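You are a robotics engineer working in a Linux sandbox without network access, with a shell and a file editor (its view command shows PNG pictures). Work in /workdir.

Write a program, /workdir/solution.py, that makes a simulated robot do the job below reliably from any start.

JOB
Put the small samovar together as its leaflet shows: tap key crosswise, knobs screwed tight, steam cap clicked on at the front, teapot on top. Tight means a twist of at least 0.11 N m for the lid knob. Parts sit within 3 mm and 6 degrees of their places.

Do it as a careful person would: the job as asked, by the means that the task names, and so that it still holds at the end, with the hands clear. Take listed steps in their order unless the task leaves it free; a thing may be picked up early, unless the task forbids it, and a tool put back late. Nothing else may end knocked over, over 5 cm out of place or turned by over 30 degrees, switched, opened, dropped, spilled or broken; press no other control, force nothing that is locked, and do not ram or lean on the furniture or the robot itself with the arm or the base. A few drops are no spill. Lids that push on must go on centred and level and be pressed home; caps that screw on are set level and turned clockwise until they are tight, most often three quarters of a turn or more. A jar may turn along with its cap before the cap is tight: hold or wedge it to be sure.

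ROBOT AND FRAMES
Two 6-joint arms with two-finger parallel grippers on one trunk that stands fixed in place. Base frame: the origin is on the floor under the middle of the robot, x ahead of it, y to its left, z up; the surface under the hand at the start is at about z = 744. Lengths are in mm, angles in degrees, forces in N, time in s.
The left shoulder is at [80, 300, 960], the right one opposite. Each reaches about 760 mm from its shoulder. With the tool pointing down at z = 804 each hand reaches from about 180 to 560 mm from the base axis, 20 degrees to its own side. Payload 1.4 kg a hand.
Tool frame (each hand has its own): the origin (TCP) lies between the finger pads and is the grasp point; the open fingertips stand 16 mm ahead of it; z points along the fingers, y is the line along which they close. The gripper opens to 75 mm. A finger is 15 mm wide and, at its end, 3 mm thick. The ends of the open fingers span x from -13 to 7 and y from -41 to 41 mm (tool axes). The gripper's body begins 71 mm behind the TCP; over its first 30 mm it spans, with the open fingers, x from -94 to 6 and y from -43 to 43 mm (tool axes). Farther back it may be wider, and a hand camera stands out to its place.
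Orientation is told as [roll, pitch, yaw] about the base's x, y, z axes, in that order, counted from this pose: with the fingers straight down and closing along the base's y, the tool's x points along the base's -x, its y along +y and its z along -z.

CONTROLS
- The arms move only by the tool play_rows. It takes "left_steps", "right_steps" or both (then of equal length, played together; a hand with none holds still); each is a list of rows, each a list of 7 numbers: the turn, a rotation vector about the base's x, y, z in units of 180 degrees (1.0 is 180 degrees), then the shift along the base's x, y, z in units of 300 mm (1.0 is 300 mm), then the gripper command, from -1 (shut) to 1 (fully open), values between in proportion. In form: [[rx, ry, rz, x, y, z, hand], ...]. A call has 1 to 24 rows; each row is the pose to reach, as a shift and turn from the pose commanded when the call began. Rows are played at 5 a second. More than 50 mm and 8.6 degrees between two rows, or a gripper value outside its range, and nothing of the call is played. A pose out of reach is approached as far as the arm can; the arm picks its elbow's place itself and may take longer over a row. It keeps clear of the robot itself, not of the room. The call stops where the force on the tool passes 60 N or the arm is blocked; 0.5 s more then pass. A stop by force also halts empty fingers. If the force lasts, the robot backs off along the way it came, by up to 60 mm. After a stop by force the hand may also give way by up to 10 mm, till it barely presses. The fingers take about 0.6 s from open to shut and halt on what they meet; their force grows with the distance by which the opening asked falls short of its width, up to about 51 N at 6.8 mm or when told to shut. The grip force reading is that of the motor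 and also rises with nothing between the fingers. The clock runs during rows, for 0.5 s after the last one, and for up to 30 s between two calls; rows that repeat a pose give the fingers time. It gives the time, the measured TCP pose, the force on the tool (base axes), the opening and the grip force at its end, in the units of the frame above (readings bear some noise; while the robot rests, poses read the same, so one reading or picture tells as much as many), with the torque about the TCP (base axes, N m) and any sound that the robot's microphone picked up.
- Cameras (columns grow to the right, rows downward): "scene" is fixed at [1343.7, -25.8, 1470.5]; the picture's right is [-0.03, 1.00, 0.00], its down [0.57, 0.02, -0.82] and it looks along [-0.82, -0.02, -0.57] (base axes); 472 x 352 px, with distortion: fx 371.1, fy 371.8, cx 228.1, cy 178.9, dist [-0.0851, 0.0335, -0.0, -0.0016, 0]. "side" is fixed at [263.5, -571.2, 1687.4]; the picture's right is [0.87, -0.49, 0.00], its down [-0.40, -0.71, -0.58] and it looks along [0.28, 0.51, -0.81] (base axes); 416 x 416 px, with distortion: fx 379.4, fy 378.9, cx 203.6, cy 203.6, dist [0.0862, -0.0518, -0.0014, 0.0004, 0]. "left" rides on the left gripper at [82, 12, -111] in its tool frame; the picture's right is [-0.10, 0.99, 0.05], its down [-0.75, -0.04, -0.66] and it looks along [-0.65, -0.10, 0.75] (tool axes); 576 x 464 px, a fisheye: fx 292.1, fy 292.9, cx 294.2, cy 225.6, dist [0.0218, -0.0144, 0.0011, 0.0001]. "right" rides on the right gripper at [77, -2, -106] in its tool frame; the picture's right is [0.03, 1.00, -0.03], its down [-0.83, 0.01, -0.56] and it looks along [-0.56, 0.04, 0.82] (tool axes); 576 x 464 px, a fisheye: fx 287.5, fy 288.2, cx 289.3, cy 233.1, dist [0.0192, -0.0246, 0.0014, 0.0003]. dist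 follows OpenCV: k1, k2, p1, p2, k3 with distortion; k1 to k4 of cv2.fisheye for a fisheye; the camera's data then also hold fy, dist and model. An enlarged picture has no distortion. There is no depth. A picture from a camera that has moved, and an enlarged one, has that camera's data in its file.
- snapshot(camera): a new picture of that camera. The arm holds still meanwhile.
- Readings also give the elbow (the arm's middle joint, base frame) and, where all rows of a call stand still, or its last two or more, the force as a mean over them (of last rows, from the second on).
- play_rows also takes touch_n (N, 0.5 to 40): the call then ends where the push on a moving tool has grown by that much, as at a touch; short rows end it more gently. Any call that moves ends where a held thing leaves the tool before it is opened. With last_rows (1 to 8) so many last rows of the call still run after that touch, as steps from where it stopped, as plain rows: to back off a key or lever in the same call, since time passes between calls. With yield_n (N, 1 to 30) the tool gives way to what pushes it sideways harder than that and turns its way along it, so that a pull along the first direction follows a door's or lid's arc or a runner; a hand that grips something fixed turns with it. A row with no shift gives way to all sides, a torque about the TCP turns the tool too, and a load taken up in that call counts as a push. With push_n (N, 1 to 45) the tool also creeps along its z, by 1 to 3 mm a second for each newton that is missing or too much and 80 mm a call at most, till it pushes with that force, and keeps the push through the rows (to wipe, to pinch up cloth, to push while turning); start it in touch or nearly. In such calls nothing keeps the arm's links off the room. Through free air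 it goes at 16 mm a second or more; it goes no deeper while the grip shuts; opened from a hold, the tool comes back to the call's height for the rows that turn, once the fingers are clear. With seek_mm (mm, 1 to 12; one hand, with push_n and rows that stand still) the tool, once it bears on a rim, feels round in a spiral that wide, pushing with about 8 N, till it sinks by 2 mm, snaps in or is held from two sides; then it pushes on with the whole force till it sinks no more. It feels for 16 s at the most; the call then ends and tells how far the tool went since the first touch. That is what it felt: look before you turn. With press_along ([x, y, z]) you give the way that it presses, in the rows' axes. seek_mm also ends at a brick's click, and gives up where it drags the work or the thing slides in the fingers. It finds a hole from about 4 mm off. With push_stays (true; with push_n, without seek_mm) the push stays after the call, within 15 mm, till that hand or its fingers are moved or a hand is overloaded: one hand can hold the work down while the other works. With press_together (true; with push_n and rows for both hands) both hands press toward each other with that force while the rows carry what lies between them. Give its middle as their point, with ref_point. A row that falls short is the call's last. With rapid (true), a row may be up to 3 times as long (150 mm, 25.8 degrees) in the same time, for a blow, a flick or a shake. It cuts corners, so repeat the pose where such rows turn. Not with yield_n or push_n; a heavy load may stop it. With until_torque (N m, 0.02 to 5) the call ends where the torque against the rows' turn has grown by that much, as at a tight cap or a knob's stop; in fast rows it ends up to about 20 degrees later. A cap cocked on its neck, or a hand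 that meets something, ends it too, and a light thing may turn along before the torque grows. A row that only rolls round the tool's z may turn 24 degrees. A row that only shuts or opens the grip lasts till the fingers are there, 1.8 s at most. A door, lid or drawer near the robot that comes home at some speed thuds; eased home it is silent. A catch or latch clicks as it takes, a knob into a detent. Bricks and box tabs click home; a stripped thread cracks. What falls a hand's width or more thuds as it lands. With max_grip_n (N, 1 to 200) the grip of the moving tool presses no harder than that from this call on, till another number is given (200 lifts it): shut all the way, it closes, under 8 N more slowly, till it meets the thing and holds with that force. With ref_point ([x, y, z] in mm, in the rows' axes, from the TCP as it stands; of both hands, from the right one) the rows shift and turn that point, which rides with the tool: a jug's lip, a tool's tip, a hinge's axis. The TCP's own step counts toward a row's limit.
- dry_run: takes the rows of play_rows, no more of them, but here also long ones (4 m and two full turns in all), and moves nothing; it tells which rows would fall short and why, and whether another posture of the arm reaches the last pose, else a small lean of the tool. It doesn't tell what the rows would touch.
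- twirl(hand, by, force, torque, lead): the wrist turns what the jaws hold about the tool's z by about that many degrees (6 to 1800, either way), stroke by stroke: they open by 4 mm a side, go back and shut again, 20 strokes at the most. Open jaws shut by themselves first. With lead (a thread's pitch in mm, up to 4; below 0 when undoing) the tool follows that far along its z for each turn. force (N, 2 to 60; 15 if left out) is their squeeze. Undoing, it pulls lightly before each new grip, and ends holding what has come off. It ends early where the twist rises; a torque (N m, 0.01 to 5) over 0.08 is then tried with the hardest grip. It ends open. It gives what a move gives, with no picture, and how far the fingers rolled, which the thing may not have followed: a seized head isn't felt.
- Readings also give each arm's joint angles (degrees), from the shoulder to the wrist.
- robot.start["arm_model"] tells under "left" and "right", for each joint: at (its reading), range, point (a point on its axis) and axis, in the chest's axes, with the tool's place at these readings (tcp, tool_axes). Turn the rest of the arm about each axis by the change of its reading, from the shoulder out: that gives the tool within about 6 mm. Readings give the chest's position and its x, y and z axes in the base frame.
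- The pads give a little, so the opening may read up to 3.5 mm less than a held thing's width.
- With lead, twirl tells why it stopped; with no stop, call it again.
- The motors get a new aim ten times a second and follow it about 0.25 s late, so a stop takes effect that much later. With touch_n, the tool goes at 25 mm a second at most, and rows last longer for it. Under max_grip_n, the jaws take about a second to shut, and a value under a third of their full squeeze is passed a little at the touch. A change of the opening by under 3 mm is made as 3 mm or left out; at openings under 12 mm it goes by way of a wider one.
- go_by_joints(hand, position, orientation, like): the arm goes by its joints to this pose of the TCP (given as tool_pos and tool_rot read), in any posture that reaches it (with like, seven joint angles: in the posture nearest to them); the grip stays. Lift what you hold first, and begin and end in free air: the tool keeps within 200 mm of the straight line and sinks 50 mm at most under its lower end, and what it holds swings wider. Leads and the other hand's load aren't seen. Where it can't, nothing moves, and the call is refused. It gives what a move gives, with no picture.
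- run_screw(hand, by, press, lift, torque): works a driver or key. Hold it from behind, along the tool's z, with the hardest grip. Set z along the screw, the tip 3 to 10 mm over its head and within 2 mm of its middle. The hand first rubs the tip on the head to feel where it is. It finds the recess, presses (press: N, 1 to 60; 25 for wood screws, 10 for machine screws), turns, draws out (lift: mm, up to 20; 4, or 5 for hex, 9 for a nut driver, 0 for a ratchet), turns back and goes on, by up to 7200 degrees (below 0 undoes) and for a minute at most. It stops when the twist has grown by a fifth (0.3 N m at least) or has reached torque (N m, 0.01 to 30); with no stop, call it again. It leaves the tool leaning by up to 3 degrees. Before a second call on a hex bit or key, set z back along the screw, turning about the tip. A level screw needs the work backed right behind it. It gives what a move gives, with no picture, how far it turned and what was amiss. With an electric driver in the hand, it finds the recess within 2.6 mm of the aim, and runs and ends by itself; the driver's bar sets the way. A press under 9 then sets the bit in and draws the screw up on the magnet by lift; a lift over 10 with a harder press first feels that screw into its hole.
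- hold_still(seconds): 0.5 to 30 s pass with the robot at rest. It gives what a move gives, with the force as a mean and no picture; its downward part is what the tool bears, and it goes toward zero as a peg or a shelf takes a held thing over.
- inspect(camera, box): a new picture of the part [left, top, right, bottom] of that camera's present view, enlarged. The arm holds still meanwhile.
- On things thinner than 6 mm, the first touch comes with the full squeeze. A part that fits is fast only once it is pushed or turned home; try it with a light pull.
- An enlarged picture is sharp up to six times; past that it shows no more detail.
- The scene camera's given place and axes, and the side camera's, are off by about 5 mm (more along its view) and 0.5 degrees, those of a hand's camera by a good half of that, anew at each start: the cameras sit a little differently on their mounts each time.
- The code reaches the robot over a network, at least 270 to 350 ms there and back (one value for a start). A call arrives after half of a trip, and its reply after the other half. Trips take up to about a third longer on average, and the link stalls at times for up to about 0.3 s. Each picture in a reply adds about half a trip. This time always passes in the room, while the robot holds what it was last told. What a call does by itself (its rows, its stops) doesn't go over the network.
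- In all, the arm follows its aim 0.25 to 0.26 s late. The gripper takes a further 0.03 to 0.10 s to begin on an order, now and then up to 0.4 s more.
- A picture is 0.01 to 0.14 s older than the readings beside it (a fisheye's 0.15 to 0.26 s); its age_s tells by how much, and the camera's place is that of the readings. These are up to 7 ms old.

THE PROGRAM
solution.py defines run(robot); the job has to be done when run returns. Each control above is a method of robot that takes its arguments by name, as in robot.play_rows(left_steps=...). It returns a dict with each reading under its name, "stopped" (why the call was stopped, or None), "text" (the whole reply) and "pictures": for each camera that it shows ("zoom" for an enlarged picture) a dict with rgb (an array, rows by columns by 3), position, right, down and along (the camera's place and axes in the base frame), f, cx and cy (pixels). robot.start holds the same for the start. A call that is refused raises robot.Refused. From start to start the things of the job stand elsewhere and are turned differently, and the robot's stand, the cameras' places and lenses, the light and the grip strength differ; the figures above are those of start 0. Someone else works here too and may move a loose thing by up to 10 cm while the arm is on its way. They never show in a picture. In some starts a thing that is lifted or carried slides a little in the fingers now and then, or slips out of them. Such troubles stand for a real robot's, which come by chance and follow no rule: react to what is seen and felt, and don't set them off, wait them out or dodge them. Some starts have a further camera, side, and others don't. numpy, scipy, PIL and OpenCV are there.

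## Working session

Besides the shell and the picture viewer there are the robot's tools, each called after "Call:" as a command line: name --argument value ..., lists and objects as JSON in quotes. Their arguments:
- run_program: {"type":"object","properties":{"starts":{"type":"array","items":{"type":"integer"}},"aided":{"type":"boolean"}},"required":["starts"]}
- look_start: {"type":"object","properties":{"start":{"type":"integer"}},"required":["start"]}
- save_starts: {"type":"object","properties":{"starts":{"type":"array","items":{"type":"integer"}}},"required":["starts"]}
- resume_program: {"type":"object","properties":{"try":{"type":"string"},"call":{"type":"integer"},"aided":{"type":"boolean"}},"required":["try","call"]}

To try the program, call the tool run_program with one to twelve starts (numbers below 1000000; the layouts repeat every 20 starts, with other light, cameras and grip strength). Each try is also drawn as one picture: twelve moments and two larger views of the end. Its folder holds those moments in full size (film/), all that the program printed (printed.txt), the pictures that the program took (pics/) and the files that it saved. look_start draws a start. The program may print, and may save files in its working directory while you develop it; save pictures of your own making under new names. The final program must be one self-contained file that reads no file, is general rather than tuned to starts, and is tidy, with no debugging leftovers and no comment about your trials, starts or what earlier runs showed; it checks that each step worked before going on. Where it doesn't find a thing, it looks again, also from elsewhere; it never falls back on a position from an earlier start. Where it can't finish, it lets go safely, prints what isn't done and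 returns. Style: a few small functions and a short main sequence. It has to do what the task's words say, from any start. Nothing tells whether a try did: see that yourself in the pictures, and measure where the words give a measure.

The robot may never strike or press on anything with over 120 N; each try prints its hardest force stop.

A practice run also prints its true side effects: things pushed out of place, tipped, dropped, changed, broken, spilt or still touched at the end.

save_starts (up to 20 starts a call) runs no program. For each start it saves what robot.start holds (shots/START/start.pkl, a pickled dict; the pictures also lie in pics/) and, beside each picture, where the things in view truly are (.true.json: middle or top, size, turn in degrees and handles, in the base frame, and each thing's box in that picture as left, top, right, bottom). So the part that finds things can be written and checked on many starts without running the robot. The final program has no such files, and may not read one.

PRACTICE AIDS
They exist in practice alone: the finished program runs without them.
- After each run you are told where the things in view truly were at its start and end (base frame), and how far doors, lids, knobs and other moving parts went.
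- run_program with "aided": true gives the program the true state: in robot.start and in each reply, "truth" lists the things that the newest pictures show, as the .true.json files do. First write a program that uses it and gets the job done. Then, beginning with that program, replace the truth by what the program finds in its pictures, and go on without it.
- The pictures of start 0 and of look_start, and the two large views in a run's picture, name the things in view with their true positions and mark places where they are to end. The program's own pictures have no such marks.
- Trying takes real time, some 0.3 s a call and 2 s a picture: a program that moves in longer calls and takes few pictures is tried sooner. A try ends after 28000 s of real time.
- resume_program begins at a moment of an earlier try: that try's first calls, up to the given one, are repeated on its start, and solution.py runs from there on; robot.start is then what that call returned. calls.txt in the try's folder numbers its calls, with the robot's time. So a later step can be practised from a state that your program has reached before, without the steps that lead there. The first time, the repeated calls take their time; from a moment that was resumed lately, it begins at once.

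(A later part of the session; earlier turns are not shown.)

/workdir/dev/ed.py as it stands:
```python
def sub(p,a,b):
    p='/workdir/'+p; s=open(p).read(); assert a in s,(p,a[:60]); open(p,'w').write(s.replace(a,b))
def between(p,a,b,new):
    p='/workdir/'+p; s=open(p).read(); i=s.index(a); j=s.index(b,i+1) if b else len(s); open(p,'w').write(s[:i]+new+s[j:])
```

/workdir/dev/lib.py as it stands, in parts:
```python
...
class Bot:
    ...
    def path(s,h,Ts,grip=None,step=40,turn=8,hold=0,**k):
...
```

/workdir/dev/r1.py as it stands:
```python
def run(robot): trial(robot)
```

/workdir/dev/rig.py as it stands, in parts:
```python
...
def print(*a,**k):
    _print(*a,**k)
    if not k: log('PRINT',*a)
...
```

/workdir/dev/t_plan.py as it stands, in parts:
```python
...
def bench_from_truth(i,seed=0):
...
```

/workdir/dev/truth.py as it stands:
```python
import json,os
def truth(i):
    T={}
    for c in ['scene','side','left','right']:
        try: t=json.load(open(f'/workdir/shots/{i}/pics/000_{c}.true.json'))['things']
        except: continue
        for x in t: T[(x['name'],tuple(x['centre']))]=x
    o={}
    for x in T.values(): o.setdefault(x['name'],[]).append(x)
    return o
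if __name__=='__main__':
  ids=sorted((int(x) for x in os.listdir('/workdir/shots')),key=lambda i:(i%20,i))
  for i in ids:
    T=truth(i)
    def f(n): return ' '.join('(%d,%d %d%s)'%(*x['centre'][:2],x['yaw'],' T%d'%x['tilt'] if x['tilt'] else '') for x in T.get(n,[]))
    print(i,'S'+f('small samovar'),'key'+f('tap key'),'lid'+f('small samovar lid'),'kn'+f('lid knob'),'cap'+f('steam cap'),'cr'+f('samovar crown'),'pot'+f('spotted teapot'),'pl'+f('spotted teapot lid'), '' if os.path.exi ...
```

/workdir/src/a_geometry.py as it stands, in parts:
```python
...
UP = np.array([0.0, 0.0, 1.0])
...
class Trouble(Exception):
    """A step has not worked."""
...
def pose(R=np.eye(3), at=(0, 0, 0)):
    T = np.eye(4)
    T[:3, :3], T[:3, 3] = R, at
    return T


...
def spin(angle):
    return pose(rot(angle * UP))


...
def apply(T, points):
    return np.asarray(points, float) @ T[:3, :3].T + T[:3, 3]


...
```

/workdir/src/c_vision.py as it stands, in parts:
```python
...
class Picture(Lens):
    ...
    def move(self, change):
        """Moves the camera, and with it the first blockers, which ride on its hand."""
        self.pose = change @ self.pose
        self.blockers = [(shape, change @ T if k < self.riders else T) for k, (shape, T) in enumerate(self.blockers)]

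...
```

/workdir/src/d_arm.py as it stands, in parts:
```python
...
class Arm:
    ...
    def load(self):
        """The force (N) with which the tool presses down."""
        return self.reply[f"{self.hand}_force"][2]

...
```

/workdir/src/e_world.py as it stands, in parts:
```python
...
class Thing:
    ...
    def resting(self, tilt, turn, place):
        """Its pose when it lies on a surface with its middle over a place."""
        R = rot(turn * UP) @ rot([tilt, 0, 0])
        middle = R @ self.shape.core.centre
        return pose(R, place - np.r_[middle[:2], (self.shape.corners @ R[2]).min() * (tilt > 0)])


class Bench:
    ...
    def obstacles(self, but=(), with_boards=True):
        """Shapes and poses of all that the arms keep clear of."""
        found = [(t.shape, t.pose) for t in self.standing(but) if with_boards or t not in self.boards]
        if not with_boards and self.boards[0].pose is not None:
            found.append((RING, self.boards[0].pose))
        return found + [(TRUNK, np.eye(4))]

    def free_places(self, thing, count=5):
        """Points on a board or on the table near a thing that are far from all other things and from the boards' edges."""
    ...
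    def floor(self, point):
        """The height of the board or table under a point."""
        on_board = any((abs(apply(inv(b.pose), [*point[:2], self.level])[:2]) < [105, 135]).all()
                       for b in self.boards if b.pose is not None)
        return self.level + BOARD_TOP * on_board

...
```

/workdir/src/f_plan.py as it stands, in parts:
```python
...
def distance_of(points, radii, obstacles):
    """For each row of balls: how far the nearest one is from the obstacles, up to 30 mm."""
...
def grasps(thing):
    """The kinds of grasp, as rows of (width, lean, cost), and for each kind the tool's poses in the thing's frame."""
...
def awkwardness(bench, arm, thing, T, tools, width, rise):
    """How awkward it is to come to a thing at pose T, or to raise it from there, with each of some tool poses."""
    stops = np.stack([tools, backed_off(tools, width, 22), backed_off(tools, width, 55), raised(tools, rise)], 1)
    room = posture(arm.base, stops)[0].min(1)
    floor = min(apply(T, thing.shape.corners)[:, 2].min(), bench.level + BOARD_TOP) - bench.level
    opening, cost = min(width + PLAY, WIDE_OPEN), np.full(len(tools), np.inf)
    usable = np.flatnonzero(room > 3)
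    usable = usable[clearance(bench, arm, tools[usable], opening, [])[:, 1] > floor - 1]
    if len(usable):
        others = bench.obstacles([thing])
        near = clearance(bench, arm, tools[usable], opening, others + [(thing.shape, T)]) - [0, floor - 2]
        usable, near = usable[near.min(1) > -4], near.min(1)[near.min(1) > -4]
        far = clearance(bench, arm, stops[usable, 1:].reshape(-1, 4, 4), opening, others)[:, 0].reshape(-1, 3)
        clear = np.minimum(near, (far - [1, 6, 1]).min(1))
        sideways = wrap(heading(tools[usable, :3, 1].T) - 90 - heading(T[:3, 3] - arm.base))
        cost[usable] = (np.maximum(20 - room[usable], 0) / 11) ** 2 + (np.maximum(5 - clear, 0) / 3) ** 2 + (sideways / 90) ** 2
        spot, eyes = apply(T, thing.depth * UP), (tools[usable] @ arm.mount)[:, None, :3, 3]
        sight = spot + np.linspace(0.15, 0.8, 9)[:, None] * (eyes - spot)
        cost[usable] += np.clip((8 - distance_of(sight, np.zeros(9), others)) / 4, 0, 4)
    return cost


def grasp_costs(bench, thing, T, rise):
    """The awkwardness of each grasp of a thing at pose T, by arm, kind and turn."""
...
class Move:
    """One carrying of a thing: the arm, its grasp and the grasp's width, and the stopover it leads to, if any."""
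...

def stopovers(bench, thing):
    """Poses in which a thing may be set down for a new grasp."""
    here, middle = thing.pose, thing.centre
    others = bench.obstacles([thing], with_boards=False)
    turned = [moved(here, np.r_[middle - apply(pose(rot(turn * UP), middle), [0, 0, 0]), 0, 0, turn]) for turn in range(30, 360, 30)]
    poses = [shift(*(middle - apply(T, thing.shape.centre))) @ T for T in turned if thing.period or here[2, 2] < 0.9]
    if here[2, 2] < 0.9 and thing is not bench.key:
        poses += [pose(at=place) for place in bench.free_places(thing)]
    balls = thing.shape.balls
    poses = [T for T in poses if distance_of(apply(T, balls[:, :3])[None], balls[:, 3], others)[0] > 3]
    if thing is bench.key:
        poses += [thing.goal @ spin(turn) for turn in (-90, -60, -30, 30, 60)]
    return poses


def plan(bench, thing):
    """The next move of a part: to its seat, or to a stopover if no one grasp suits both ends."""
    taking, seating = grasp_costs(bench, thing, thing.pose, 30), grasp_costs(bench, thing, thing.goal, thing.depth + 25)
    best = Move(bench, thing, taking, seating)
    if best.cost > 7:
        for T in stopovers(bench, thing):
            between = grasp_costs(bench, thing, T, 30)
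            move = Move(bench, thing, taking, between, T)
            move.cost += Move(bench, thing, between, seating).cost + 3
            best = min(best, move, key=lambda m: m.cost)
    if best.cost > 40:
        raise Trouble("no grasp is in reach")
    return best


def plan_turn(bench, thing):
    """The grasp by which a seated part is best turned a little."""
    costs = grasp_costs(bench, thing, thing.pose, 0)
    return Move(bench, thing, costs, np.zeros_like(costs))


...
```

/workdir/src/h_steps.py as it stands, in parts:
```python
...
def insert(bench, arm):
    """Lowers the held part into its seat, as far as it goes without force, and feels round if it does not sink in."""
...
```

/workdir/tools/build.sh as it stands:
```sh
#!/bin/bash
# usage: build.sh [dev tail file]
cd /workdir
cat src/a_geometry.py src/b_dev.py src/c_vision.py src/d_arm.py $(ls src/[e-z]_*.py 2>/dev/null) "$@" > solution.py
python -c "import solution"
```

View /tmp/o.jpg

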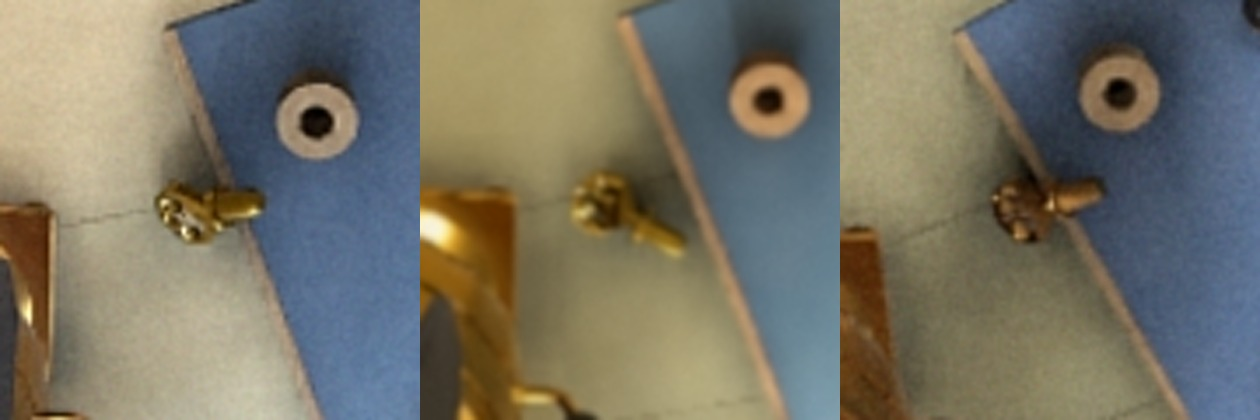

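```bash
cd /workdir && python - <<'E'
import sys; sys.path.insert(0,'dev')
from t_plan import *
np.set_printoptions(precision=0,suppress=True,linewidth=220)
b=bench_from_truth(5); b.key.pose=b.key.goal; b.key.seated=True; t=b.lid
for turns in (np.arange(15,360,30),np.arange(0,360,5)):
    t.grips=[(25.5,49,turns)]; S.grasps.cache_clear(); k,p=S.grasps(t)
    print(k[18:,1])
    for T,r in((t.pose,30),(t.goal,79)):
        c=S.grasp_costs(b,t,T,r); print(c.min(2)[:,18:])
    try: m=S.plan(b,t); print(m.arm.hand,m.lean,m.cost,m.stopover is not None)
    except Exception as e: print(e)
E
```

```text
[ 20.  25.  30.  35.  40.  45.  50.  55.  60.  65.  70.  75.  80.  85.  90.  95. 100.]
[[inf inf inf  2.  1.  2.  2. inf inf inf inf inf inf inf inf inf inf]
 [inf inf inf inf  3.  2.  2. inf inf inf inf inf inf inf inf inf inf]]
[[inf inf inf inf inf inf inf inf inf  3.  3.  2.  3.  4.  3.  7. inf]
 [ 3.  2.  2.  2.  2.  3.  3.  3.  3.  3.  3.  3.  3.  3.  3. inf inf]]
no grasp is in reach
[ 20.  25.  30.  35.  40.  45.  50.  55.  60.  65.  70.  75.  80.  85.  90.  95. 100.]
[[inf inf  3.  2.  1.  2.  2. inf inf inf inf inf inf inf inf inf inf]
 [inf inf inf inf  3.  2.  2. inf inf inf inf inf inf inf inf inf inf]]
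[[inf inf inf inf inf inf inf inf  5.  3.  3.  2.  2.  3.  3.  7. inf]
 [ 3.  2.  2.  2.  2.  3.  3.  3.  3.  3.  3.  3.  3.  3.  3. inf inf]]
left 50.0 12.987012287742843 True
```

```bash
cd /workdir && python - <<'E'
import sys; sys.path.insert(0,'dev')
from ed import *
between('src/f_plan.py','def stopovers','def plan_turn','''def stopovers(bench, thing):
    """Poses in which a thing may be set down for a new grasp."""
    standing, balls = thing.pose[2, 2] > 0.98, thing.shape.balls
    middle = apply(thing.pose, thing.shape.core.centre)
    places = [np.r_[middle[:2], bench.floor(middle)]] if standing and thing.period == 360 else bench.free_places(thing)
    poses = [thing.resting(0, turn, place) for place in places for turn in range(0, thing.period or 1, 30) if thing is not bench.key]
    if not standing:
        poses += [thing.resting(tilt, turn, place) for tilt in thing.tilts[1:2] for place in places[:2] for turn in range(0, 360, 30)]
    others = bench.obstacles([thing], with_boards=False)
    poses = [T for T in poses if distance_of(apply(T, balls[:, :3])[None], balls[:, 3], others)[0] > 3]
    if thing is bench.key:
        poses += [thing.goal @ spin(turn) for turn in (-90, -60, -30, 30, 60)]
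    return poses


def plan(bench, thing):
    """The next move of a part: to its seat, or to the first of up to two stopovers if no one grasp suits both ends."""
    def cheapest(costs, stops):
        moves = [Move(bench, thing, costs, there + onward + 3, T) for T, there, onward in stops]
        return min([Move(bench, thing, costs, seating)] + moves, key=lambda move: move.cost)

    taking, seating = grasp_costs(bench, thing, thing.pose, 30), grasp_costs(bench, thing, thing.goal, thing.depth + 25)
    best = cheapest(taking, [])
    if best.cost > 7:
        stops = [(T, grasp_costs(bench, thing, T, 30), np.inf) for T in stopovers(bench, thing)]
        for _ in range(2):
            stops = [(T, there, cheapest(there, [s for s in stops if s[2] < 40]).cost) for T, there, _ in stops]
        best = cheapest(taking, stops)
    if best.cost > 45:
        raise Trouble("no grasp is in reach")
    return best


''')
sub('src/f_plan.py','sight = spot + np.linspace(0.15, 0.8, 9)','sight = spot + np.linspace(0.2, 0.8, 9)')
sub('src/f_plan.py','spot, eyes = apply(T, thing.depth * UP)','spot, eyes = apply(T, (thing.depth + 3) * UP)')
E
tools/build.sh && (time python dev/t_plan.py 0 > /tmp/p0.txt & python dev/t_plan.py 1 > /tmp/p1.txt; wait; cat /tmp/p0.txt /tmp/p1.txt | grep -E ">|FAIL" | cut -c1-220)
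```

```text
0 p key:l25/0 lid:l40/10>l50/4 nob 1:l-60/9 nob 2:l90/5 m cap:l35/1 crown:r45/5 eapot:r60/2 t lid:r50/1  2s
2 p key:r25/0 lid:l45/12>r50/5 nob 1:r35/0 nob 2:r30/0 m cap:r20/1 crown:r35/5 eapot:r45/1 t lid:r45/1  2s
8 p key:r25/1 lid:l0/8>r50/4 nob 1:l40/0 nob 2:l65/3 m cap:r10/1 crown:r25/5 eapot:r50/2 t lid:r30/1  2s
10 p key:l25/0 lid:l20/9>l40/4 nob 1:l65/3 nob 2:l70/2 m cap:l30/1 crown:r45/5 eapot:r20/4>r50/1 t lid:r50/1  3s
16 p key:l25/0 lid:l30/9>l40/3 nob 1:l35/0 nob 2:l40/0 m cap:r30/1 crown:r25/5 eapot:r20/4>r30/1 t lid:r35/1  3s
1 p key:FAIL lid:l25/2 nob 1:r-45/15 nob 2:l70/2 m cap:r45/3 crown:r35/5 eapot:r20/5>r45/1 t lid:r40/1  4s
5 p key:r25/0 lid:l50/17>l40/10>r50/4 nob 1:r40/2 nob 2:r40/0 m cap:r15/1 crown:r30/5 eapot:r40/0 t lid:r40/1  2s
9 p key:l40/1 lid:l25/3 nob 1:l-60/8 nob 2:l25/0 m cap:r10/2 crown:r25/5 eapot:r0/4>r25/1 t lid:r30/0  5s
15 p key:r45/1 lid:l0/7>l25/3 nob 1:l25/0 nob 2:l30/0 m cap:l20/1 crown:r40/5 eapot:l55/1 t lid:l40/1  3s
17 p key:l25/0 lid:l30/3 nob 1:r35/0 nob 2:r25/0 m cap:r15/1 crown:r30/5 eapot:r20/4>r35/1 t lid:l50/1  3s
19 p key:r25/0 lid:l40/10>r50/4 nob 1:l60/2 nob 2:r35/0 m cap:r20/1 crown:r40/5 eapot:r45/3 t lid:r45/1  2s
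real	0m23.697s
user	0m23.216s
sys	0m0.372s
```

```bash
cd /workdir && tools/build.sh dev/rig.py dev/r1.py && df -h . | tail -1 && du -sh runs
```

```text
/dev/vda        252G  3.0G   79G   4% /
1.2G	runs
```

Call:
run_program --starts '[0,4,7,8,12,15]' --aided true

```text
start 0: the program ran to its end; ended at 1682 s after 585 calls; force stops 0; side effects: none; picture: runs/028_start0/film.png
truly, at the start (base frame, mm): small samovar middle [527.0, -11.0, 843.0], turned -101.0 degrees; tap key middle [468.0, 226.0, 781.0], turned -64.0 degrees; small samovar lid middle [633.0, 226.0, 769.0], turned 46.0 degrees; samovar crown middle [596.0, -220.0, 772.0], turned 166.0 degrees; spotted teapot middle [445.0, -308.0, 783.0], turned 128.0 degrees; spotted teapot lid middle [536.0, -271.0, 768.0], turned 12.0 degrees; lid knob middle [537.0, 381.0, 764.0], turned 166.0 degrees; lid knob middle [503.0, 326.0, 764.0], turned 84.0 degrees; steam cap middle [367.0, -210.0, 762.0], turned 10.0 degrees; teapot board middle [466.0, -268.0, 750.0], turned -94.0 degrees; samovar lid board middle [570.0, 275.0, 759.0], turned -109.0 degrees; orange t-shirt middle [518.0, -563.0, 775.0], its own corners (two of the hem, then the upper outer ends) [[512.0, -642.0, 745.0], [514.0, -569.0, 745.0], [623.0, -529.0, 745.0], [434.0, -606.0, 745.0]], the middle of its top edge [553.0, -483.0, 749.0], 21% lying open
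truly, at the end (base frame, mm): small samovar middle [595.0, 45.0, 843.0], turned -98.0 degrees; tap key middle [527.0, 55.0, 838.0], turned -97.0 degrees; small samovar lid middle [627.0, 42.0, 905.0], turned -104.0 degrees; samovar crown middle [596.0, -220.0, 772.0], turned 166.0 degrees; spotted teapot middle [445.0, -308.0, 783.0], turned 128.0 degrees; spotted teapot lid middle [536.0, -271.0, 768.0], turned 12.0 degrees; lid knob middle [614.0, -9.0, 920.0], turned -159.0 degrees; lid knob middle [640.0, 94.0, 920.0], turned 148.0 degrees; steam cap middle [367.0, -210.0, 762.0], turned 10.0 degrees; orange t-shirt middle [518.0, -563.0, 775.0], its own corners (two of the hem, then the upper outer ends) [[512.0, -642.0, 745.0], [514.0, -569.0, 745.0], [623.0, -529.0, 745.0], [434.0, -606.0, 745.0]], the middle of its top edge [553.0, -483.0, 749.0], 21% lying open
lid knob 2: the fingers have met something
lid knob 2: the fingers have met something
lid knob 2: the fingers have met something
lid knob 2: the fingers have met something
lid knob 2: enough
Giving up enough
Not done: lid knob 2, steam cap, crown, teapot, teapot lid

start 4: the program ran to its end; ended at 459 s after 201 calls; force stops 0; side effects: none; picture: runs/028_start4/film.png
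truly, at the start (base frame, mm): small samovar middle [412.0, -231.0, 832.0], turned -101.0 degrees; tap key middle [315.0, 17.0, 772.0], turned -110.0 degrees; small samovar lid middle [461.0, 8.0, 758.0], turned -74.0 degrees; samovar crown middle [395.0, -425.0, 761.0], turned -163.0 degrees; spotted teapot middle [237.0, -468.0, 772.0], turned -39.0 degrees; spotted teapot lid middle [337.0, -542.0, 757.0], turned -96.0 degrees; lid knob middle [341.0, 126.0, 753.0], turned -49.0 degrees; lid knob middle [308.0, 65.0, 753.0], turned 78.0 degrees; steam cap middle [193.0, -379.0, 751.0], turned -151.0 degrees; teapot board middle [272.0, -463.0, 739.0], turned -108.0 degrees; samovar lid board middle [412.0, 47.0, 748.0], turned -106.0 degrees
truly, at the end (base frame, mm): small samovar middle [412.0, -232.0, 832.0], turned -101.0 degrees; tap key middle [344.0, -218.0, 828.0], turned -100.0 degrees; small samovar lid middle [445.0, -238.0, 894.0], turned -101.0 degrees; samovar crown middle [395.0, -425.0, 761.0], turned -163.0 degrees; spotted teapot middle [237.0, -468.0, 772.0], turned -39.0 degrees; spotted teapot lid middle [337.0, -542.0, 757.0], turned -96.0 degrees; lid knob middle [341.0, 126.0, 753.0], turned 11.0 degrees; lid knob middle [306.0, 66.0, 753.0], turned -179.0 degrees; steam cap middle [193.0, -379.0, 751.0], turned -151.0 degrees; orange t-shirt middle [275.0, -757.0, 765.0], its own corners (two of the hem, then the upper outer ends) [[259.0, -835.0, 734.0], [269.0, -763.0, 734.0], [383.0, -735.0, 734.0], [186.0, -790.0, 734.0]], the middle of its top edge [318.0, -682.0, 738.0], 21% lying open; teapot board middle [272.0, -463.0, 739.0], turned -108.0 degrees
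lid knob 1: it does not lie still
lid knob 1: the fingers have met something
lid knob 1: the fingers have met something
lid knob 1: the fingers have met something
lid knob 1: enough
Giving up enough
Not done: lid knob 1, lid knob 2, steam cap, crown, teapot, teapot lid

start 7: the program ran to its end; ended at 1903 s after 686 calls; force stops 0; side effects: none; picture: runs/028_start7/film.png
truly, at the start (base frame, mm): small samovar middle [367.0, -39.0, 843.0], turned -79.0 degrees; tap key middle [324.0, 175.0, 781.0], turned 24.0 degrees; small samovar lid middle [478.0, 247.0, 768.0], turned -15.0 degrees; samovar crown middle [479.0, -227.0, 771.0], turned -111.0 degrees; spotted teapot middle [355.0, -268.0, 782.0], turned -103.0 degrees; spotted teapot lid middle [498.0, -299.0, 767.0], turned -90.0 degrees; lid knob middle [329.0, 312.0, 764.0], turned -44.0 degrees; lid knob middle [308.0, 262.0, 770.0], turned 151.0 degrees; steam cap middle [317.0, -190.0, 762.0], turned 83.0 degrees; teapot board middle [389.0, -263.0, 749.0], turned -89.0 degrees; orange t-shirt middle [453.0, -548.0, 775.0], its own corners (two of the hem, then the upper outer ends) [[460.0, -627.0, 745.0], [450.0, -556.0, 744.0], [551.0, -497.0, 744.0], [378.0, -605.0, 744.0]], the middle of its top edge [474.0, -464.0, 748.0], 21% lying open; samovar leaflet middle [728.0, -192.0, 876.0], turned -102.0 degrees; samovar lid board middle [393.0, 258.0, 758.0], turned -89.0 degrees
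truly, at the end (base frame, mm): small samovar middle [369.0, -42.0, 843.0], turned -77.0 degrees; tap key middle [301.0, -57.0, 838.0], turned -77.0 degrees; small samovar lid middle [400.0, -34.0, 904.0], turned -78.0 degrees; samovar crown middle [402.0, -33.0, 939.0], turned -80.0 degrees; spotted teapot middle [403.0, -31.0, 981.0], turned -75.0 degrees; spotted teapot lid middle [404.0, -30.0, 1019.0], turned -53.0 degrees; lid knob middle [411.0, -85.0, 920.0], turned 180.0 degrees; lid knob middle [389.0, 18.0, 920.0], turned 139.0 degrees; steam cap middle [353.0, -44.0, 912.0], turned 87.0 degrees; orange t-shirt middle [453.0, -548.0, 775.0], its own corners (two of the hem, then the upper outer ends) [[460.0, -627.0, 745.0], [450.0, -556.0, 744.0], [551.0, -497.0, 744.0], [378.0, -605.0, 744.0]], the middle of its top edge [474.0, -464.0, 748.0], 21% lying open
teapot: the lid is not where it was
The samovar is put together.

start 8: the program ran to its end; ended at 438 s after 188 calls; force stops 0; side effects: none; picture: runs/028_start8/film.png
truly, at the start (base frame, mm): small samovar middle [459.0, -144.0, 830.0], turned -79.0 degrees; tap key middle [332.0, 97.0, 768.0], turned 34.0 degrees; small samovar lid middle [500.0, 194.0, 755.0], turned 166.0 degrees; samovar crown middle [500.0, -348.0, 758.0], turned -93.0 degrees; spotted teapot middle [376.0, -357.0, 769.0], turned 16.0 degrees; spotted teapot lid middle [497.0, -424.0, 754.0], turned 83.0 degrees; lid knob middle [364.0, 253.0, 757.0], turned 129.0 degrees; lid knob middle [358.0, 165.0, 751.0], turned 8.0 degrees; steam cap middle [328.0, -279.0, 749.0], turned -76.0 degrees; samovar lid board middle [439.0, 178.0, 745.0], turned -94.0 degrees; teapot board middle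 [379.0, -358.0, 736.0], turned -107.0 degrees
truly, at the end (base frame, mm): small samovar middle [459.0, -143.0, 830.0], turned -79.0 degrees; tap key middle [390.0, -157.0, 825.0], turned -79.0 degrees; small samovar lid middle [492.0, -137.0, 891.0], turned -79.0 degrees; samovar crown middle [500.0, -348.0, 758.0], turned -93.0 degrees; spotted teapot middle [376.0, -357.0, 769.0], turned 16.0 degrees; spotted teapot lid middle [497.0, -424.0, 754.0], turned 83.0 degrees; lid knob middle [364.0, 253.0, 757.0], turned 129.0 degrees; lid knob middle [358.0, 167.0, 751.0], turned 97.0 degrees; steam cap middle [328.0, -279.0, 749.0], turned -76.0 degrees; orange t-shirt middle [410.0, -655.0, 762.0], its own corners (two of the hem, then the upper outer ends) [[406.0, -734.0, 732.0], [405.0, -662.0, 732.0], [514.0, -618.0, 731.0], [327.0, -701.0, 731.0]], the middle of its top edge [442.0, -575.0, 735.0], 21% lying open; teapot board middle [379.0, -358.0, 736.0], turned -107.0 degrees
lid knob 1: no grasp is in reach
lid knob 1: no grasp is in reach
lid knob 1: no grasp is in reach
lid knob 1: no grasp is in reach
lid knob 1: enough
Giving up enough
Not done: lid knob 1, lid knob 2, steam cap, crown, teapot, teapot lid

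start 12: the program ran to its end; ended at 584 s after 242 calls; force stops 0; side effects: none; picture: runs/028_start12/film.png
truly, at the start (base frame, mm): small samovar middle [466.0, -224.0, 839.0], turned -90.0 degrees; tap key middle [402.0, -57.0, 778.0], turned 59.0 degrees; small samovar lid middle [615.0, -53.0, 765.0], turned -166.0 degrees; samovar crown middle [558.0, -496.0, 768.0], turned 74.0 degrees; spotted teapot middle [419.0, -495.0, 779.0], turned -122.0 degrees; spotted teapot lid middle [487.0, -427.0, 764.0], turned 154.0 degrees; lid knob middle [428.0, 78.0, 760.0], turned 80.0 degrees; lid knob middle [454.0, 11.0, 766.0], turned -121.0 degrees; steam cap middle [387.0, -374.0, 758.0], turned 58.0 degrees; teapot board middle [435.0, -479.0, 746.0], turned -129.0 degrees; orange t-shirt middle [404.0, -753.0, 772.0], its own corners (two of the hem, then the upper outer ends) [[392.0, -832.0, 741.0], [399.0, -760.0, 741.0], [511.0, -727.0, 741.0], [317.0, -790.0, 741.0]], the middle of its top edge [444.0, -677.0, 745.0], 21% lying open
truly, at the end (base frame, mm): small samovar middle [466.0, -221.0, 839.0], turned -93.0 degrees; tap key middle [397.0, -218.0, 835.0], turned 91.0 degrees; small samovar lid middle [497.0, -223.0, 901.0], turned -93.0 degrees; samovar crown middle [558.0, -496.0, 768.0], turned 74.0 degrees; spotted teapot middle [419.0, -495.0, 779.0], turned -122.0 degrees; spotted teapot lid middle [487.0, -427.0, 764.0], turned 154.0 degrees; lid knob middle [430.0, 77.0, 760.0], turned -8.0 degrees; lid knob middle [454.0, 11.0, 766.0], turned -121.0 degrees; steam cap middle [387.0, -374.0, 758.0], turned 58.0 degrees; orange t-shirt middle [404.0, -753.0, 772.0], its own corners (two of the hem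, then the upper outer ends) [[392.0, -832.0, 741.0], [399.0, -760.0, 741.0], [511.0, -727.0, 741.0], [317.0, -790.0, 741.0]], the middle of its top edge [444.0, -677.0, 745.0], 21% lying open; teapot board middle [435.0, -479.0, 746.0], turned -129.0 degrees
lid knob 1: the fingers have met something
lid knob 1: the fingers have met something
lid knob 1: the fingers have met something
lid knob 1: the fingers have met something
lid knob 1: enough
Giving up enough
Not done: lid knob 1, lid knob 2, steam cap, crown, teapot, teapot lid

start 15: the program ran to its end; ended at 2252 s after 833 calls; force stops 0; side effects: none; picture: runs/028_start15/film.png
truly, at the start (base frame, mm): small samovar middle [435.0, 30.0, 848.0], turned -85.0 degrees; tap key middle [275.0, 298.0, 786.0], turned -109.0 degrees; small samovar lid middle [456.0, 344.0, 773.0], turned 109.0 degrees; samovar crown middle [498.0, -205.0, 776.0], turned -52.0 degrees; spotted teapot middle [387.0, -202.0, 787.0], turned -25.0 degrees; spotted teapot lid middle [304.0, -236.0, 772.0], turned 170.0 degrees; lid knob middle [274.0, 416.0, 775.0], turned -151.0 degrees; lid knob middle [283.0, 361.0, 775.0], turned -25.0 degrees; steam cap middle [303.0, -167.0, 767.0], turned 26.0 degrees; samovar lid board middle [380.0, 330.0, 763.0], turned -92.0 degrees; teapot board middle [412.0, -201.0, 754.0], turned -92.0 degrees; orange t-shirt middle [485.0, -494.0, 780.0], its own corners (two of the hem, then the upper outer ends) [[495.0, -572.0, 750.0], [482.0, -501.0, 750.0], [581.0, -438.0, 749.0], [412.0, -553.0, 749.0]], the middle of its top edge [503.0, -409.0, 753.0], 21% lying open; samovar leaflet middle [730.0, -116.0, 881.0], turned -74.0 degrees
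truly, at the end (base frame, mm): small samovar middle [476.0, 76.0, 848.0], turned -88.0 degrees; tap key middle [406.0, 73.0, 843.0], turned -88.0 degrees; small samovar lid middle [508.0, 78.0, 909.0], turned -87.0 degrees; samovar crown middle [509.0, 77.0, 944.0], turned -43.0 degrees; spotted teapot middle [512.0, 77.0, 986.0], turned -86.0 degrees; spotted teapot lid middle [514.0, 78.0, 1024.0], turned -148.0 degrees; lid knob middle [511.0, 25.0, 925.0], turned 103.0 degrees; lid knob middle [505.0, 131.0, 925.0], turned -100.0 degrees; steam cap middle [460.0, 75.0, 917.0], turned 74.0 degrees; orange t-shirt middle [485.0, -494.0, 780.0], its own corners (two of the hem, then the upper outer ends) [[495.0, -572.0, 750.0], [482.0, -501.0, 750.0], [581.0, -438.0, 749.0], [412.0, -553.0, 749.0]], the middle of its top edge [503.0, -409.0, 753.0], 21% lying open
tap key: it is not to be seen over its seat
teapot: the lid is not where it was
The samovar is put together.
```

```bash
cd /workdir; for s in 4 12; do echo == $s; awk '/lid done/{f=1} f' runs/028_start$s/trace.txt | grep -v "play\|find \|board" | head -24 | cut -c1-170; done; echo == 8; grep "knob" runs/028_start8/trace.txt | head -14 | cut -c1-170
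```

```text
== 4
 99  === checkpoint lid done
 99  time 238.3 real 343 cpu 23
 99      plan lid knob 1 left lean 80.0 w 22.6 cost 4.7 
102      see l samovar 0.41/342 off [15.3 6.1 -10.7] slack [0.3 3.0 0.3 0.8] err[7.3 0.7 1.4] yaw0 tilt0/0
104      see l samovar 0.40/341 off [14.7 4.1 -7.6] slack [0.3 3.2 0.1 0.4] err[7.3 0.3 1.5] yaw1 tilt0/0
107      see l lid knob 1 0.60/570 off [23.2 2.6 -9.2] slack [0.3 3.2 0.1 0.4] err[8.6 0.7 -4.5] yaw0 tilt90/90
107      plan lid knob 1 left lean 80.0 w 22.6 cost 4.9 
109      see l lid knob 1 0.63/570 off [23.9 2.8 -9.2] slack [0.3 3.2 0.1 0.4] err[8.6 0.7 -4.5] yaw0 tilt90/90
109      plan lid knob 1 left lean 80.0 w 22.6 cost 4.6 
111      see l lid knob 1 0.65/577 off [22.9 4.3 -9.9] slack [0.3 3.2 0.1 0.4] err[8.6 0.7 -4.5] yaw0 tilt90/90
111      plan lid knob 1 left lean 80.0 w 22.6 cost 4.5 
113      see l lid knob 1 0.65/577 off [23.1 4.4 -9.7] slack [0.3 3.2 0.1 0.4] err[8.6 0.7 -4.5] yaw0 tilt90/90
113      plan lid knob 1 left lean 80.0 w 22.6 cost 4.6 
115      see l lid knob 1 0.61/579 off [22.7 1.1 -9.6] slack [0.3 3.2 0.1 0.4] err[8.6 0.7 -4.5] yaw0 tilt90/90
115      plan lid knob 1 left lean 80.0 w 22.6 cost 4.7 
115    PRINT lid knob 1: it does not lie still
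119    withdrawn left
119    withdrawn right
123      samovar err[7.3 0.1 1.4] yaw0 tilt0/0 level 728.4
129    === checkpoint survey
129      plan lid knob 1 left lean 85.0 w 22.6 cost 5.3 
132      see l lid knob 1 0.63/570 off [23.0 2.9 -9.1] slack [0.3 3.2 0.1 0.4] err[8.6 0.7 -4.4] yaw0 tilt90/90
132      plan lid knob 1 left lean 85.0 w 22.6 cost 5.3 
134      see l lid knob 1 0.60/570 off [22.8 1.5 -8.8] slack [0.3 3.2 0.1 0.4] err[8.6 0.7 -4.4] yaw0 tilt90/90
== 12
139  === checkpoint lid done
139  time 340.0 real 483 cpu 25
139      plan lid knob 1 left lean 80.0 w 22.6 cost 3.1 
142      see l samovar 0.45/332 off [-15.4 1.1 -1.8] slack [-0.3 -2.5 -0.8 -0.2] err[-1.1 5.2 1.6] yaw2 tilt0/0
144      see l samovar 0.47/341 off [-12.9 8.9 -10.8] slack [-0.2 -2.0 -1.4 -1.2] err[-1.1 4.7 1.5] yaw3 tilt0/0
147      see l lid knob 1 0.64/570 off [-17.7 2.6 -10.5] slack [-0.2 -2.0 -1.4 -1.2] err[-4.9 6.9 -4.2] yaw0 tilt91/90
147      plan lid knob 1 left lean 80.0 w 22.6 cost 2.8 
149      see l lid knob 1 0.64/570 off [-18.1 3.2 -10.9] slack [-0.2 -2.0 -1.4 -1.2] err[-4.9 6.9 -4.2] yaw0 tilt91/90
152      settle l x2 left [21.5 -85.1 -0.7 1.2 7.8 -8.4] sag [0.0 0.0 0.0] False
153      see l lid knob 1 0.70/531 off [-19.4 1.4 -9.4] slack [-0.2 -2.0 -1.4 -1.2] err[-4.9 6.9 -4.2] yaw0 tilt91/90
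156      settle l x2 left [23.7 -79.8 -0.5 1.4 8.1 -7.9] sag [0.0 0.0 0.0] False
156    PRINT lid knob 1: the fingers have met something
159    withdrawn left
159    withdrawn right
163      samovar err[-0.9 7.0 1.5] yaw0 tilt0/0 level 735.4
169    === checkpoint survey
169      plan lid knob 1 left lean 85.0 w 22.6 cost 3.9 
172      see l lid knob 1 0.65/570 off [-15.9 2.0 -9.7] slack [-0.2 -2.0 -1.4 -1.2] err[-2.7 6.5 -4.3] yaw0 tilt91/90
175      settle l x2 left [22.0 -80.0 -1.4 0.6 7.2 -8.8] sag [0.0 0.0 0.0] False
176      see l lid knob 1 0.67/518 off [-16.8 0.3 -9.1] slack [-0.2 -2.0 -1.4 -1.2] err[-2.7 6.5 -4.3] yaw0 tilt91/90
179      settle l x2 left [22.5 -82.7 -0.4 0.3 7.0 -9.0] sag [0.0 0.0 0.0] False
179    PRINT lid knob 1: the fingers have met something
182    withdrawn left
182    withdrawn right
== 8
 17    find lid knob 1 0.51 err[5.0 -12.2 -8.3] yaw0 tilt95/90
 17    find lid knob 2 0.49 err[5.0 -12.6 -6.4] yaw0 tilt0/0
145    PRINT lid knob 1: no grasp is in reach
158      find lid knob 1 0.49 err[4.6 -11.7 -8.1] yaw0 tilt94/90
158      find lid knob 2 0.47 err[5.0 -12.5 -6.4] yaw0 tilt0/0
158    PRINT lid knob 1: no grasp is in reach
168      find lid knob 1 0.50 err[4.6 -11.8 -8.1] yaw0 tilt94/90
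168      find lid knob 2 0.47 err[5.0 -12.6 -6.4] yaw0 tilt0/0
168    PRINT lid knob 1: no grasp is in reach
178      find lid knob 1 0.49 err[4.6 -11.7 -8.1] yaw0 tilt94/90
178      find lid knob 2 0.47 err[5.0 -12.5 -6.4] yaw0 tilt0/0
178    PRINT lid knob 1: no grasp is in reach
188      find lid knob 1 0.53 err[4.6 -12.2 -7.9] yaw0 tilt94/90
188      find lid knob 2 0.49 err[5.1 -12.7 -6.4] yaw0 tilt0/0
```

```bash
cd /workdir && grep -E "plan_strokes|TIGHT|time " runs/028_start{0,7,15}/trace.txt | cut -c10-120; grep push runs/028_start15/trace.txt | awk 'NR<=62 && (NR<9 || NR>40)' | cut -c1-140
```

```text
start0/trace.txt: 53  time 114.7 real 155 cpu 17
start0/trace.txt:118  time 297.4 real 412 cpu 23
start0/trace.txt:148      plan_strokes lid knob 1 left lean 55.0 cost 3.8 90
start0/trace.txt:298    TIGHT lid knob 1 1102
start0/trace.txt:300  time 882.2 real 1731 cpu 30
start0/trace.txt:336      plan_strokes lid knob 2 right lean 40.0 cost 3.2 90
start0/trace.txt:484    TIGHT lid knob 2 1086
start0/trace.txt:512      plan_strokes lid knob 2 right lean 45.0 cost 3.4 90
start0/trace.txt:516      plan_strokes lid knob 2 right lean 45.0 cost 3.4 90
start0/trace.txt:538      plan_strokes lid knob 2 right lean 65.0 cost 4.0 90
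start0/trace.txt:541      plan_strokes lid knob 2 right lean 65.0 cost 4.0 90
start0/trace.txt:563      plan_strokes lid knob 2 right lean 65.0 cost 5.2 90
start7/trace.txt: 59  time 140.6 real 198 cpu 21
start7/trace.txt:100  time 254.7 real 369 cpu 25
start7/trace.txt:131      plan_strokes lid knob 1 left lean 40.0 cost 2.8 120
start7/trace.txt:257    TIGHT lid knob 1 1104
start7/trace.txt:259  time 751.2 real 1368 cpu 32
start7/trace.txt:295      plan_strokes lid knob 2 right lean 30.0 cost 2.6 120
start7/trace.txt:427    TIGHT lid knob 2 1130
start7/trace.txt:452  time 1332.1 real 2375 cpu 45
start7/trace.txt:512  time 1462.5 real 2535 cpu 51
start7/trace.txt:553  time 1574.7 real 2659 cpu 54
start7/trace.txt:648  time 1802.6 real 2950 cpu 69
start7/trace.txt:683  time 1892.6 real 3072 cpu 72
start15/trace.txt: 91  time 198.5 real 296 cpu 30
start15/trace.txt:164  time 404.4 real 562 cpu 38
start15/trace.txt:195      plan_strokes lid knob 1 left lean 30.0 cost 3.0 90
start15/trace.txt:333    TIGHT lid knob 1 1088
start15/trace.txt:335  time 912.9 real 1695 cpu 45
start15/trace.txt:426      plan_strokes lid knob 2 right lean 50.0 cost 3.6 90
start15/trace.txt:569    TIGHT lid knob 2 1084
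start15/trace.txt:595  time 1669.2 real 2996 cpu 60
start15/trace.txt:665  time 1820.6 real 3274 cpu 65
start15/trace.txt:709  time 1942.8 real 3436 cpu 68
start15/trace.txt:790  time 2130.3 real 3673 cpu 82
start15/trace.txt:830  time 2238.4 real 3807 cpu 85
206      push [-2.4 -1.5 -3.5 -0.2] F [-0.6 1.4 9.8] Mz 0.0 505 129 928 y-131 t0 | 507 76 909 y-88 t0 | 475 75 848 y-88 t0
207      push [-1.9 -0.7 -3.9 -0.1] F [-0.5 0.4 10.3] Mz 0.01 506 128 928 y-161 t0 | 507 75 909 y-88 t0 | 475 75 848 y-88 t0
208      push [-3.1 0.7 -3.8 -0.1] F [2.3 0.5 10.9] Mz 0.0 504 129 928 y169 t0 | 507 76 909 y-87 t0 | 475 75 848 y-88 t0
217      push [-2.4 -0.7 -3.3 0.1] F [-1.1 1.2 10.6] Mz 0.08 503 128 928 y140 t0 | 507 75 909 y-86 t0 | 475 75 848 y-88 t0
218      push [-1.7 0.2 -3.6 -0.0] F [-0.7 0.9 10.2] Mz 0.02 503 128 927 y111 t0 | 507 75 909 y-86 t0 | 475 75 848 y-88 t0
219      push [-1.7 1.2 -3.6 0.3] F [1.0 1.2 10.6] Mz 0.03 502 129 927 y81 t0 | 506 76 909 y-85 t0 | 475 75 848 y-88 t0
227      push [-1.6 -1.3 -3.4 -0.1] F [-0.8 1.1 10.9] Mz 0.01 502 128 927 y52 t0 | 507 75 909 y-85 t0 | 475 75 848 y-88 t0
228      push [-1.7 -0.1 -3.5 -0.1] F [-2.3 0.9 9.9] Mz 0.0 502 128 927 y22 t0 | 507 75 909 y-85 t0 | 475 75 848 y-88 t0
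326      push [-1.5 0.7 -3.4 0.5] F [1.2 0.5 10.7] Mz 0.08 490 125 925 y-84 t0 | 507 75 909 y-71 t0 | 475 75 848 y-88 t0
327      push [2.4 2.6 -4.1 1.7] F [0.3 0.1 9.3] Mz 0.21 495 127 925 y-91 t0 | 506 75 909 y-77 t0 | 475 75 848 y-88 t0
328      push [5.4 3.0 -4.3 1.9] F [1.7 1.8 8.9] Mz 0.12 497 127 925 y-94 t0 | 507 75 909 y-80 t0 | 475 75 848 y-88 t0
329      push [6.8 4.0 -4.4 2.1] F [2.4 1.9 8.1] Mz 0.24 500 128 925 y-96 t0 | 507 75 909 y-82 t0 | 475 75 848 y-88 t0
441      push [-4.5 1.3 -4.7 0.7] F [0.9 0.3 9.9] Mz 0.0 513 24 928 y78 t0 | 508 77 909 y-85 t0 | 475 75 848 y-88 t0
442      push [-6.0 1.2 -4.1 0.9] F [-1.2 -1.0 10.4] Mz 0.02 512 23 928 y48 t0 | 507 76 909 y-84 t0 | 475 75 848 y-88 t0
443      push [-4.4 3.6 -2.8 0.9] F [1.0 1.0 12.2] Mz -0.04 513 25 928 y18 t0 | 507 78 909 y-83 t0 | 475 75 848 y-88 t0
451      push [-4.7 -0.0 -4.7 0.7] F [-1.1 -0.9 10.1] Mz 0.02 513 25 928 y-11 t0 | 507 77 909 y-83 t0 | 475 75 848 y-88 t0
452      push [-5.2 1.2 -4.4 0.9] F [-1.4 -0.9 9.8] Mz -0.01 514 25 927 y-41 t0 | 507 77 909 y-83 t0 | 475 75 848 y-88 t0
453      push [-2.9 1.9 -2.4 0.7] F [-1.2 -1.3 10.8] Mz -0.12 514 25 927 y-71 t0 | 508 78 909 y-83 t0 | 475 75 848 y-88 t0
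461      push [-4.2 0.1 -4.8 0.2] F [-0.4 -1.4 10.2] Mz -0.01 515 25 927 y-100 t0 | 507 77 909 y-82 t0 | 475 75 848 y-88 t0
462      push [-5.0 0.9 -4.5 0.6] F [-0.4 -2.0 10.3] Mz 0.0 515 25 927 y-130 t0 | 507 77 909 y-81 t0 | 475 75 848 y-88 t0
463      push [-4.1 2.7 -2.7 0.7] F [0.9 -0.5 11.7] Mz 0.05 515 25 927 y-160 t0 | 507 77 909 y-81 t0 | 475 75 848 y-88 t0
471      push [-3.3 -0.2 -5.1 0.6] F [-4.8 -3.2 9.4] Mz 0.0 515 25 927 y170 t0 | 507 77 909 y-81 t0 | 475 75 848 y-88 t0
472      push [-4.8 0.8 -4.3 0.6] F [-0.1 -0.5 10.9] Mz -0.05 514 24 927 y140 t0 | 506 77 909 y-82 t0 | 475 75 848 y-88 t0
473      push [-3.7 2.5 -2.7 0.8] F [-0.2 -2.0 10.9] Mz 0.06 515 25 927 y109 t0 | 507 77 909 y-82 t0 | 475 75 848 y-88 t0
483      push [-3.3 0.6 -4.8 0.7] F [0.8 -0.7 9.4] Mz 0.03 516 25 927 y81 t0 | 508 78 909 y-81 t0 | 475 75 848 y-88 t0
484      push [-3.9 1.0 -4.4 0.8] F [1.4 0.6 11.0] Mz 0.0 516 25 927 y51 t0 | 508 77 909 y-81 t0 | 475 75 848 y-88 t0
485      push [-3.1 2.1 -3.1 0.8] F [-4.1 -6.0 9.8] Mz 0.03 516 25 927 y21 t0 | 508 77 909 y-81 t0 | 475 75 848 y-88 t0
493      push [-3.6 0.9 -4.7 0.7] F [-0.1 -0.1 12.3] Mz 0.0 518 25 927 y-9 t0 | 508 78 909 y-79 t0 | 475 75 848 y-88 t0
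494      push [-3.9 1.1 -4.6 0.7] F [0.4 -0.3 11.0] Mz -0.01 518 25 926 y-39 t0 | 507 77 909 y-79 t0 | 475 75 848 y-88 t0
495      push [-2.7 2.9 -2.8 1.0] F [-1.6 -1.2 9.8] Mz -0.12 518 25 926 y-69 t0 | 507 77 909 y-78 t0 | 475 75 848 y-88 t0
```

```bash
cd /workdir && cat > tools/texts.py <<'E'
import sys,pickle,numpy as np
run,a,b=sys.argv[1:4]; pat=sys.argv[4:]
f=open(f'/workdir/runs/{run.replace("_","_start")}/log.pks','rb')
while 1:
    try: e=pickle.load(f)
    except EOFError: break
    if e['call']=='play_rows' and int(a)<=e['n']<=int(b):
        h='left' if 'left_steps' in e['args'] else 'right'; r=np.array(e['args'][h+'_steps']); st=e['st']
        print(e['n'],h[0],len(r),np.round(np.r_[r[-1,3:6]*300,r[-1,:3]*180]).astype(int).tolist(),'P',st[h+'_tool_pos'],st[h+'_tool_rot'],'J',st[h+'_joint angles'],'F',st[h+'_force'],*[l[:200] for l in e['text'].split('\n') if not l.startswith(('time_s','left','right','chest'))])
E
python tools/texts.py 028_12 145 156; cat > tools/track.py <<'E'
import sys,pickle,numpy as np
run=sys.argv[1]; names=sys.argv[3:]; thr=float(sys.argv[2]); last={}
f=open(f'/workdir/runs/{run.replace("_","_start")}/log.pks','rb')
while 1:
    try: e=pickle.load(f)
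    except EOFError: break
    for t in e.get('truth') or []:
        if t['name'] in names:
            v=np.r_[t['centre'],t['yaw']]
            if t['name'] not in last or abs(v-last[t['name']]).max()>thr: print(e['n'],'t%d'%e['st']['time_s'],t['name'],v.astype(int),t['tilt']); last[t['name']]=v
E
python tools/track.py 028_15 4 'small samovar'; python tools/track.py 028_0 4 'small samovar'
```

```text
145 l 10 [-32, 168, -176, 43, 5, -30] P [415.4, 108.9, 846.7] [1.4, 10.1, -94.9] J [37.3, 42.8, 0.0, 78.8, 62.7, 99.2, -57.4] F [-4.8, 3.8, 0.3]
146 l 1 [0, 0, 0, 0, 0, 0] P [416.3, 108.0, 846.2] [1.3, 10.1, -94.9] J [37.3, 43.2, 0.0, 78.1, 63.0, 99.2, -57.4] F [-2.4, 2.2, 0.1]
148 l 3 [1, 6, -1, 1, -7, 2] P [416.6, 115.7, 843.2] [8.1, 10.9, -91.3] J [37.9, 39.0, 0.0, 86.8, 54.1, 103.5, -54.2] F [-5.6, 5.3, 0.2]
150 l 4 [1, 2, -44, 0, -2, 0] P [417.4, 119.6, 800.0] [10.4, 11.0, -90.7] J [37.9, 41.8, 0.0, 93.2, 43.3, 105.0, -54.0] F [-1.5, 2.4, 0.6]
151 l 15 [0, 0, -4, 0, 0, 0] P [419.0, 118.2, 794.8] [10.2, 10.9, -90.8] J [37.9, 42.8, 0.0, 92.7, 42.8, 104.7, -54.2] F [0.1, 0.4, 0.1]
152 l 8 [-11, 42, 0, -1, -4, 4] P [408.6, 160.1, 794.5] [14.0, 10.2, -86.2] J [34.4, 35.8, 0.0, 105.9, 33.4, 106.5, -53.8] F [4.7, -4.7, -1.7]
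154 l 23 [13, -40, -4, 0, 4, -4] P [420.2, 118.8, 792.9] [10.3, 10.5, -90.6] J [37.6, 42.9, 0.0, 92.9, 42.1, 104.6, -54.2] F [-0.5, 0.6, 0.2]
155 l 18 [2, 2, -20, 0, 0, 0] P [422.0, 119.0, 772.6] [10.4, 10.6, -90.8] J [37.5, 45.6, 0.0, 93.4, 38.9, 104.7, -54.5] F [-2.8, 3.2, 1.5]
156 l 7 [-11, 39, 1, -1, -4, 4] P [409.5, 158.6, 770.9] [14.2, 9.9, -86.3] J [34.5, 39.0, 0.0, 106.9, 28.7, 106.4, -53.8] F [5.8, -4.2, -2.7]
1 t0 small samovar [435  30 848 -85] 0
22 t40 small samovar [475  76 848 -88] 0
1 t0 small samovar [ 527  -11  843 -101] 0
292 t861 small samovar [ 520  -11  843 -105] 0
294 t869 small samovar [ 513   -8  843 -108] 0
476 t1440 small samovar [ 518   -5  843 -108] 0
479 t1451 small samovar [ 525   -1  843 -114] 0
495 t1481 small samovar [ 531    1  843 -114] 0
501 t1499 small samovar [ 539    7  843 -116] 0
525 t1551 small samovar [ 546   12  843 -113] 0
526 t1553 small samovar [ 552   16  843 -109] 0
527 t1556 small samovar [ 560   21  843 -104] 0
550 t1606 small samovar [ 571   32  843 -101] 0
551 t1608 small samovar [576  35 843 -99] 0
552 t1610 small samovar [ 581   37  843 -100] 0
572 t1658 small samovar [590  44 843 -98] 0
574 t1662 small samovar [596  47 843 -96] 0
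```

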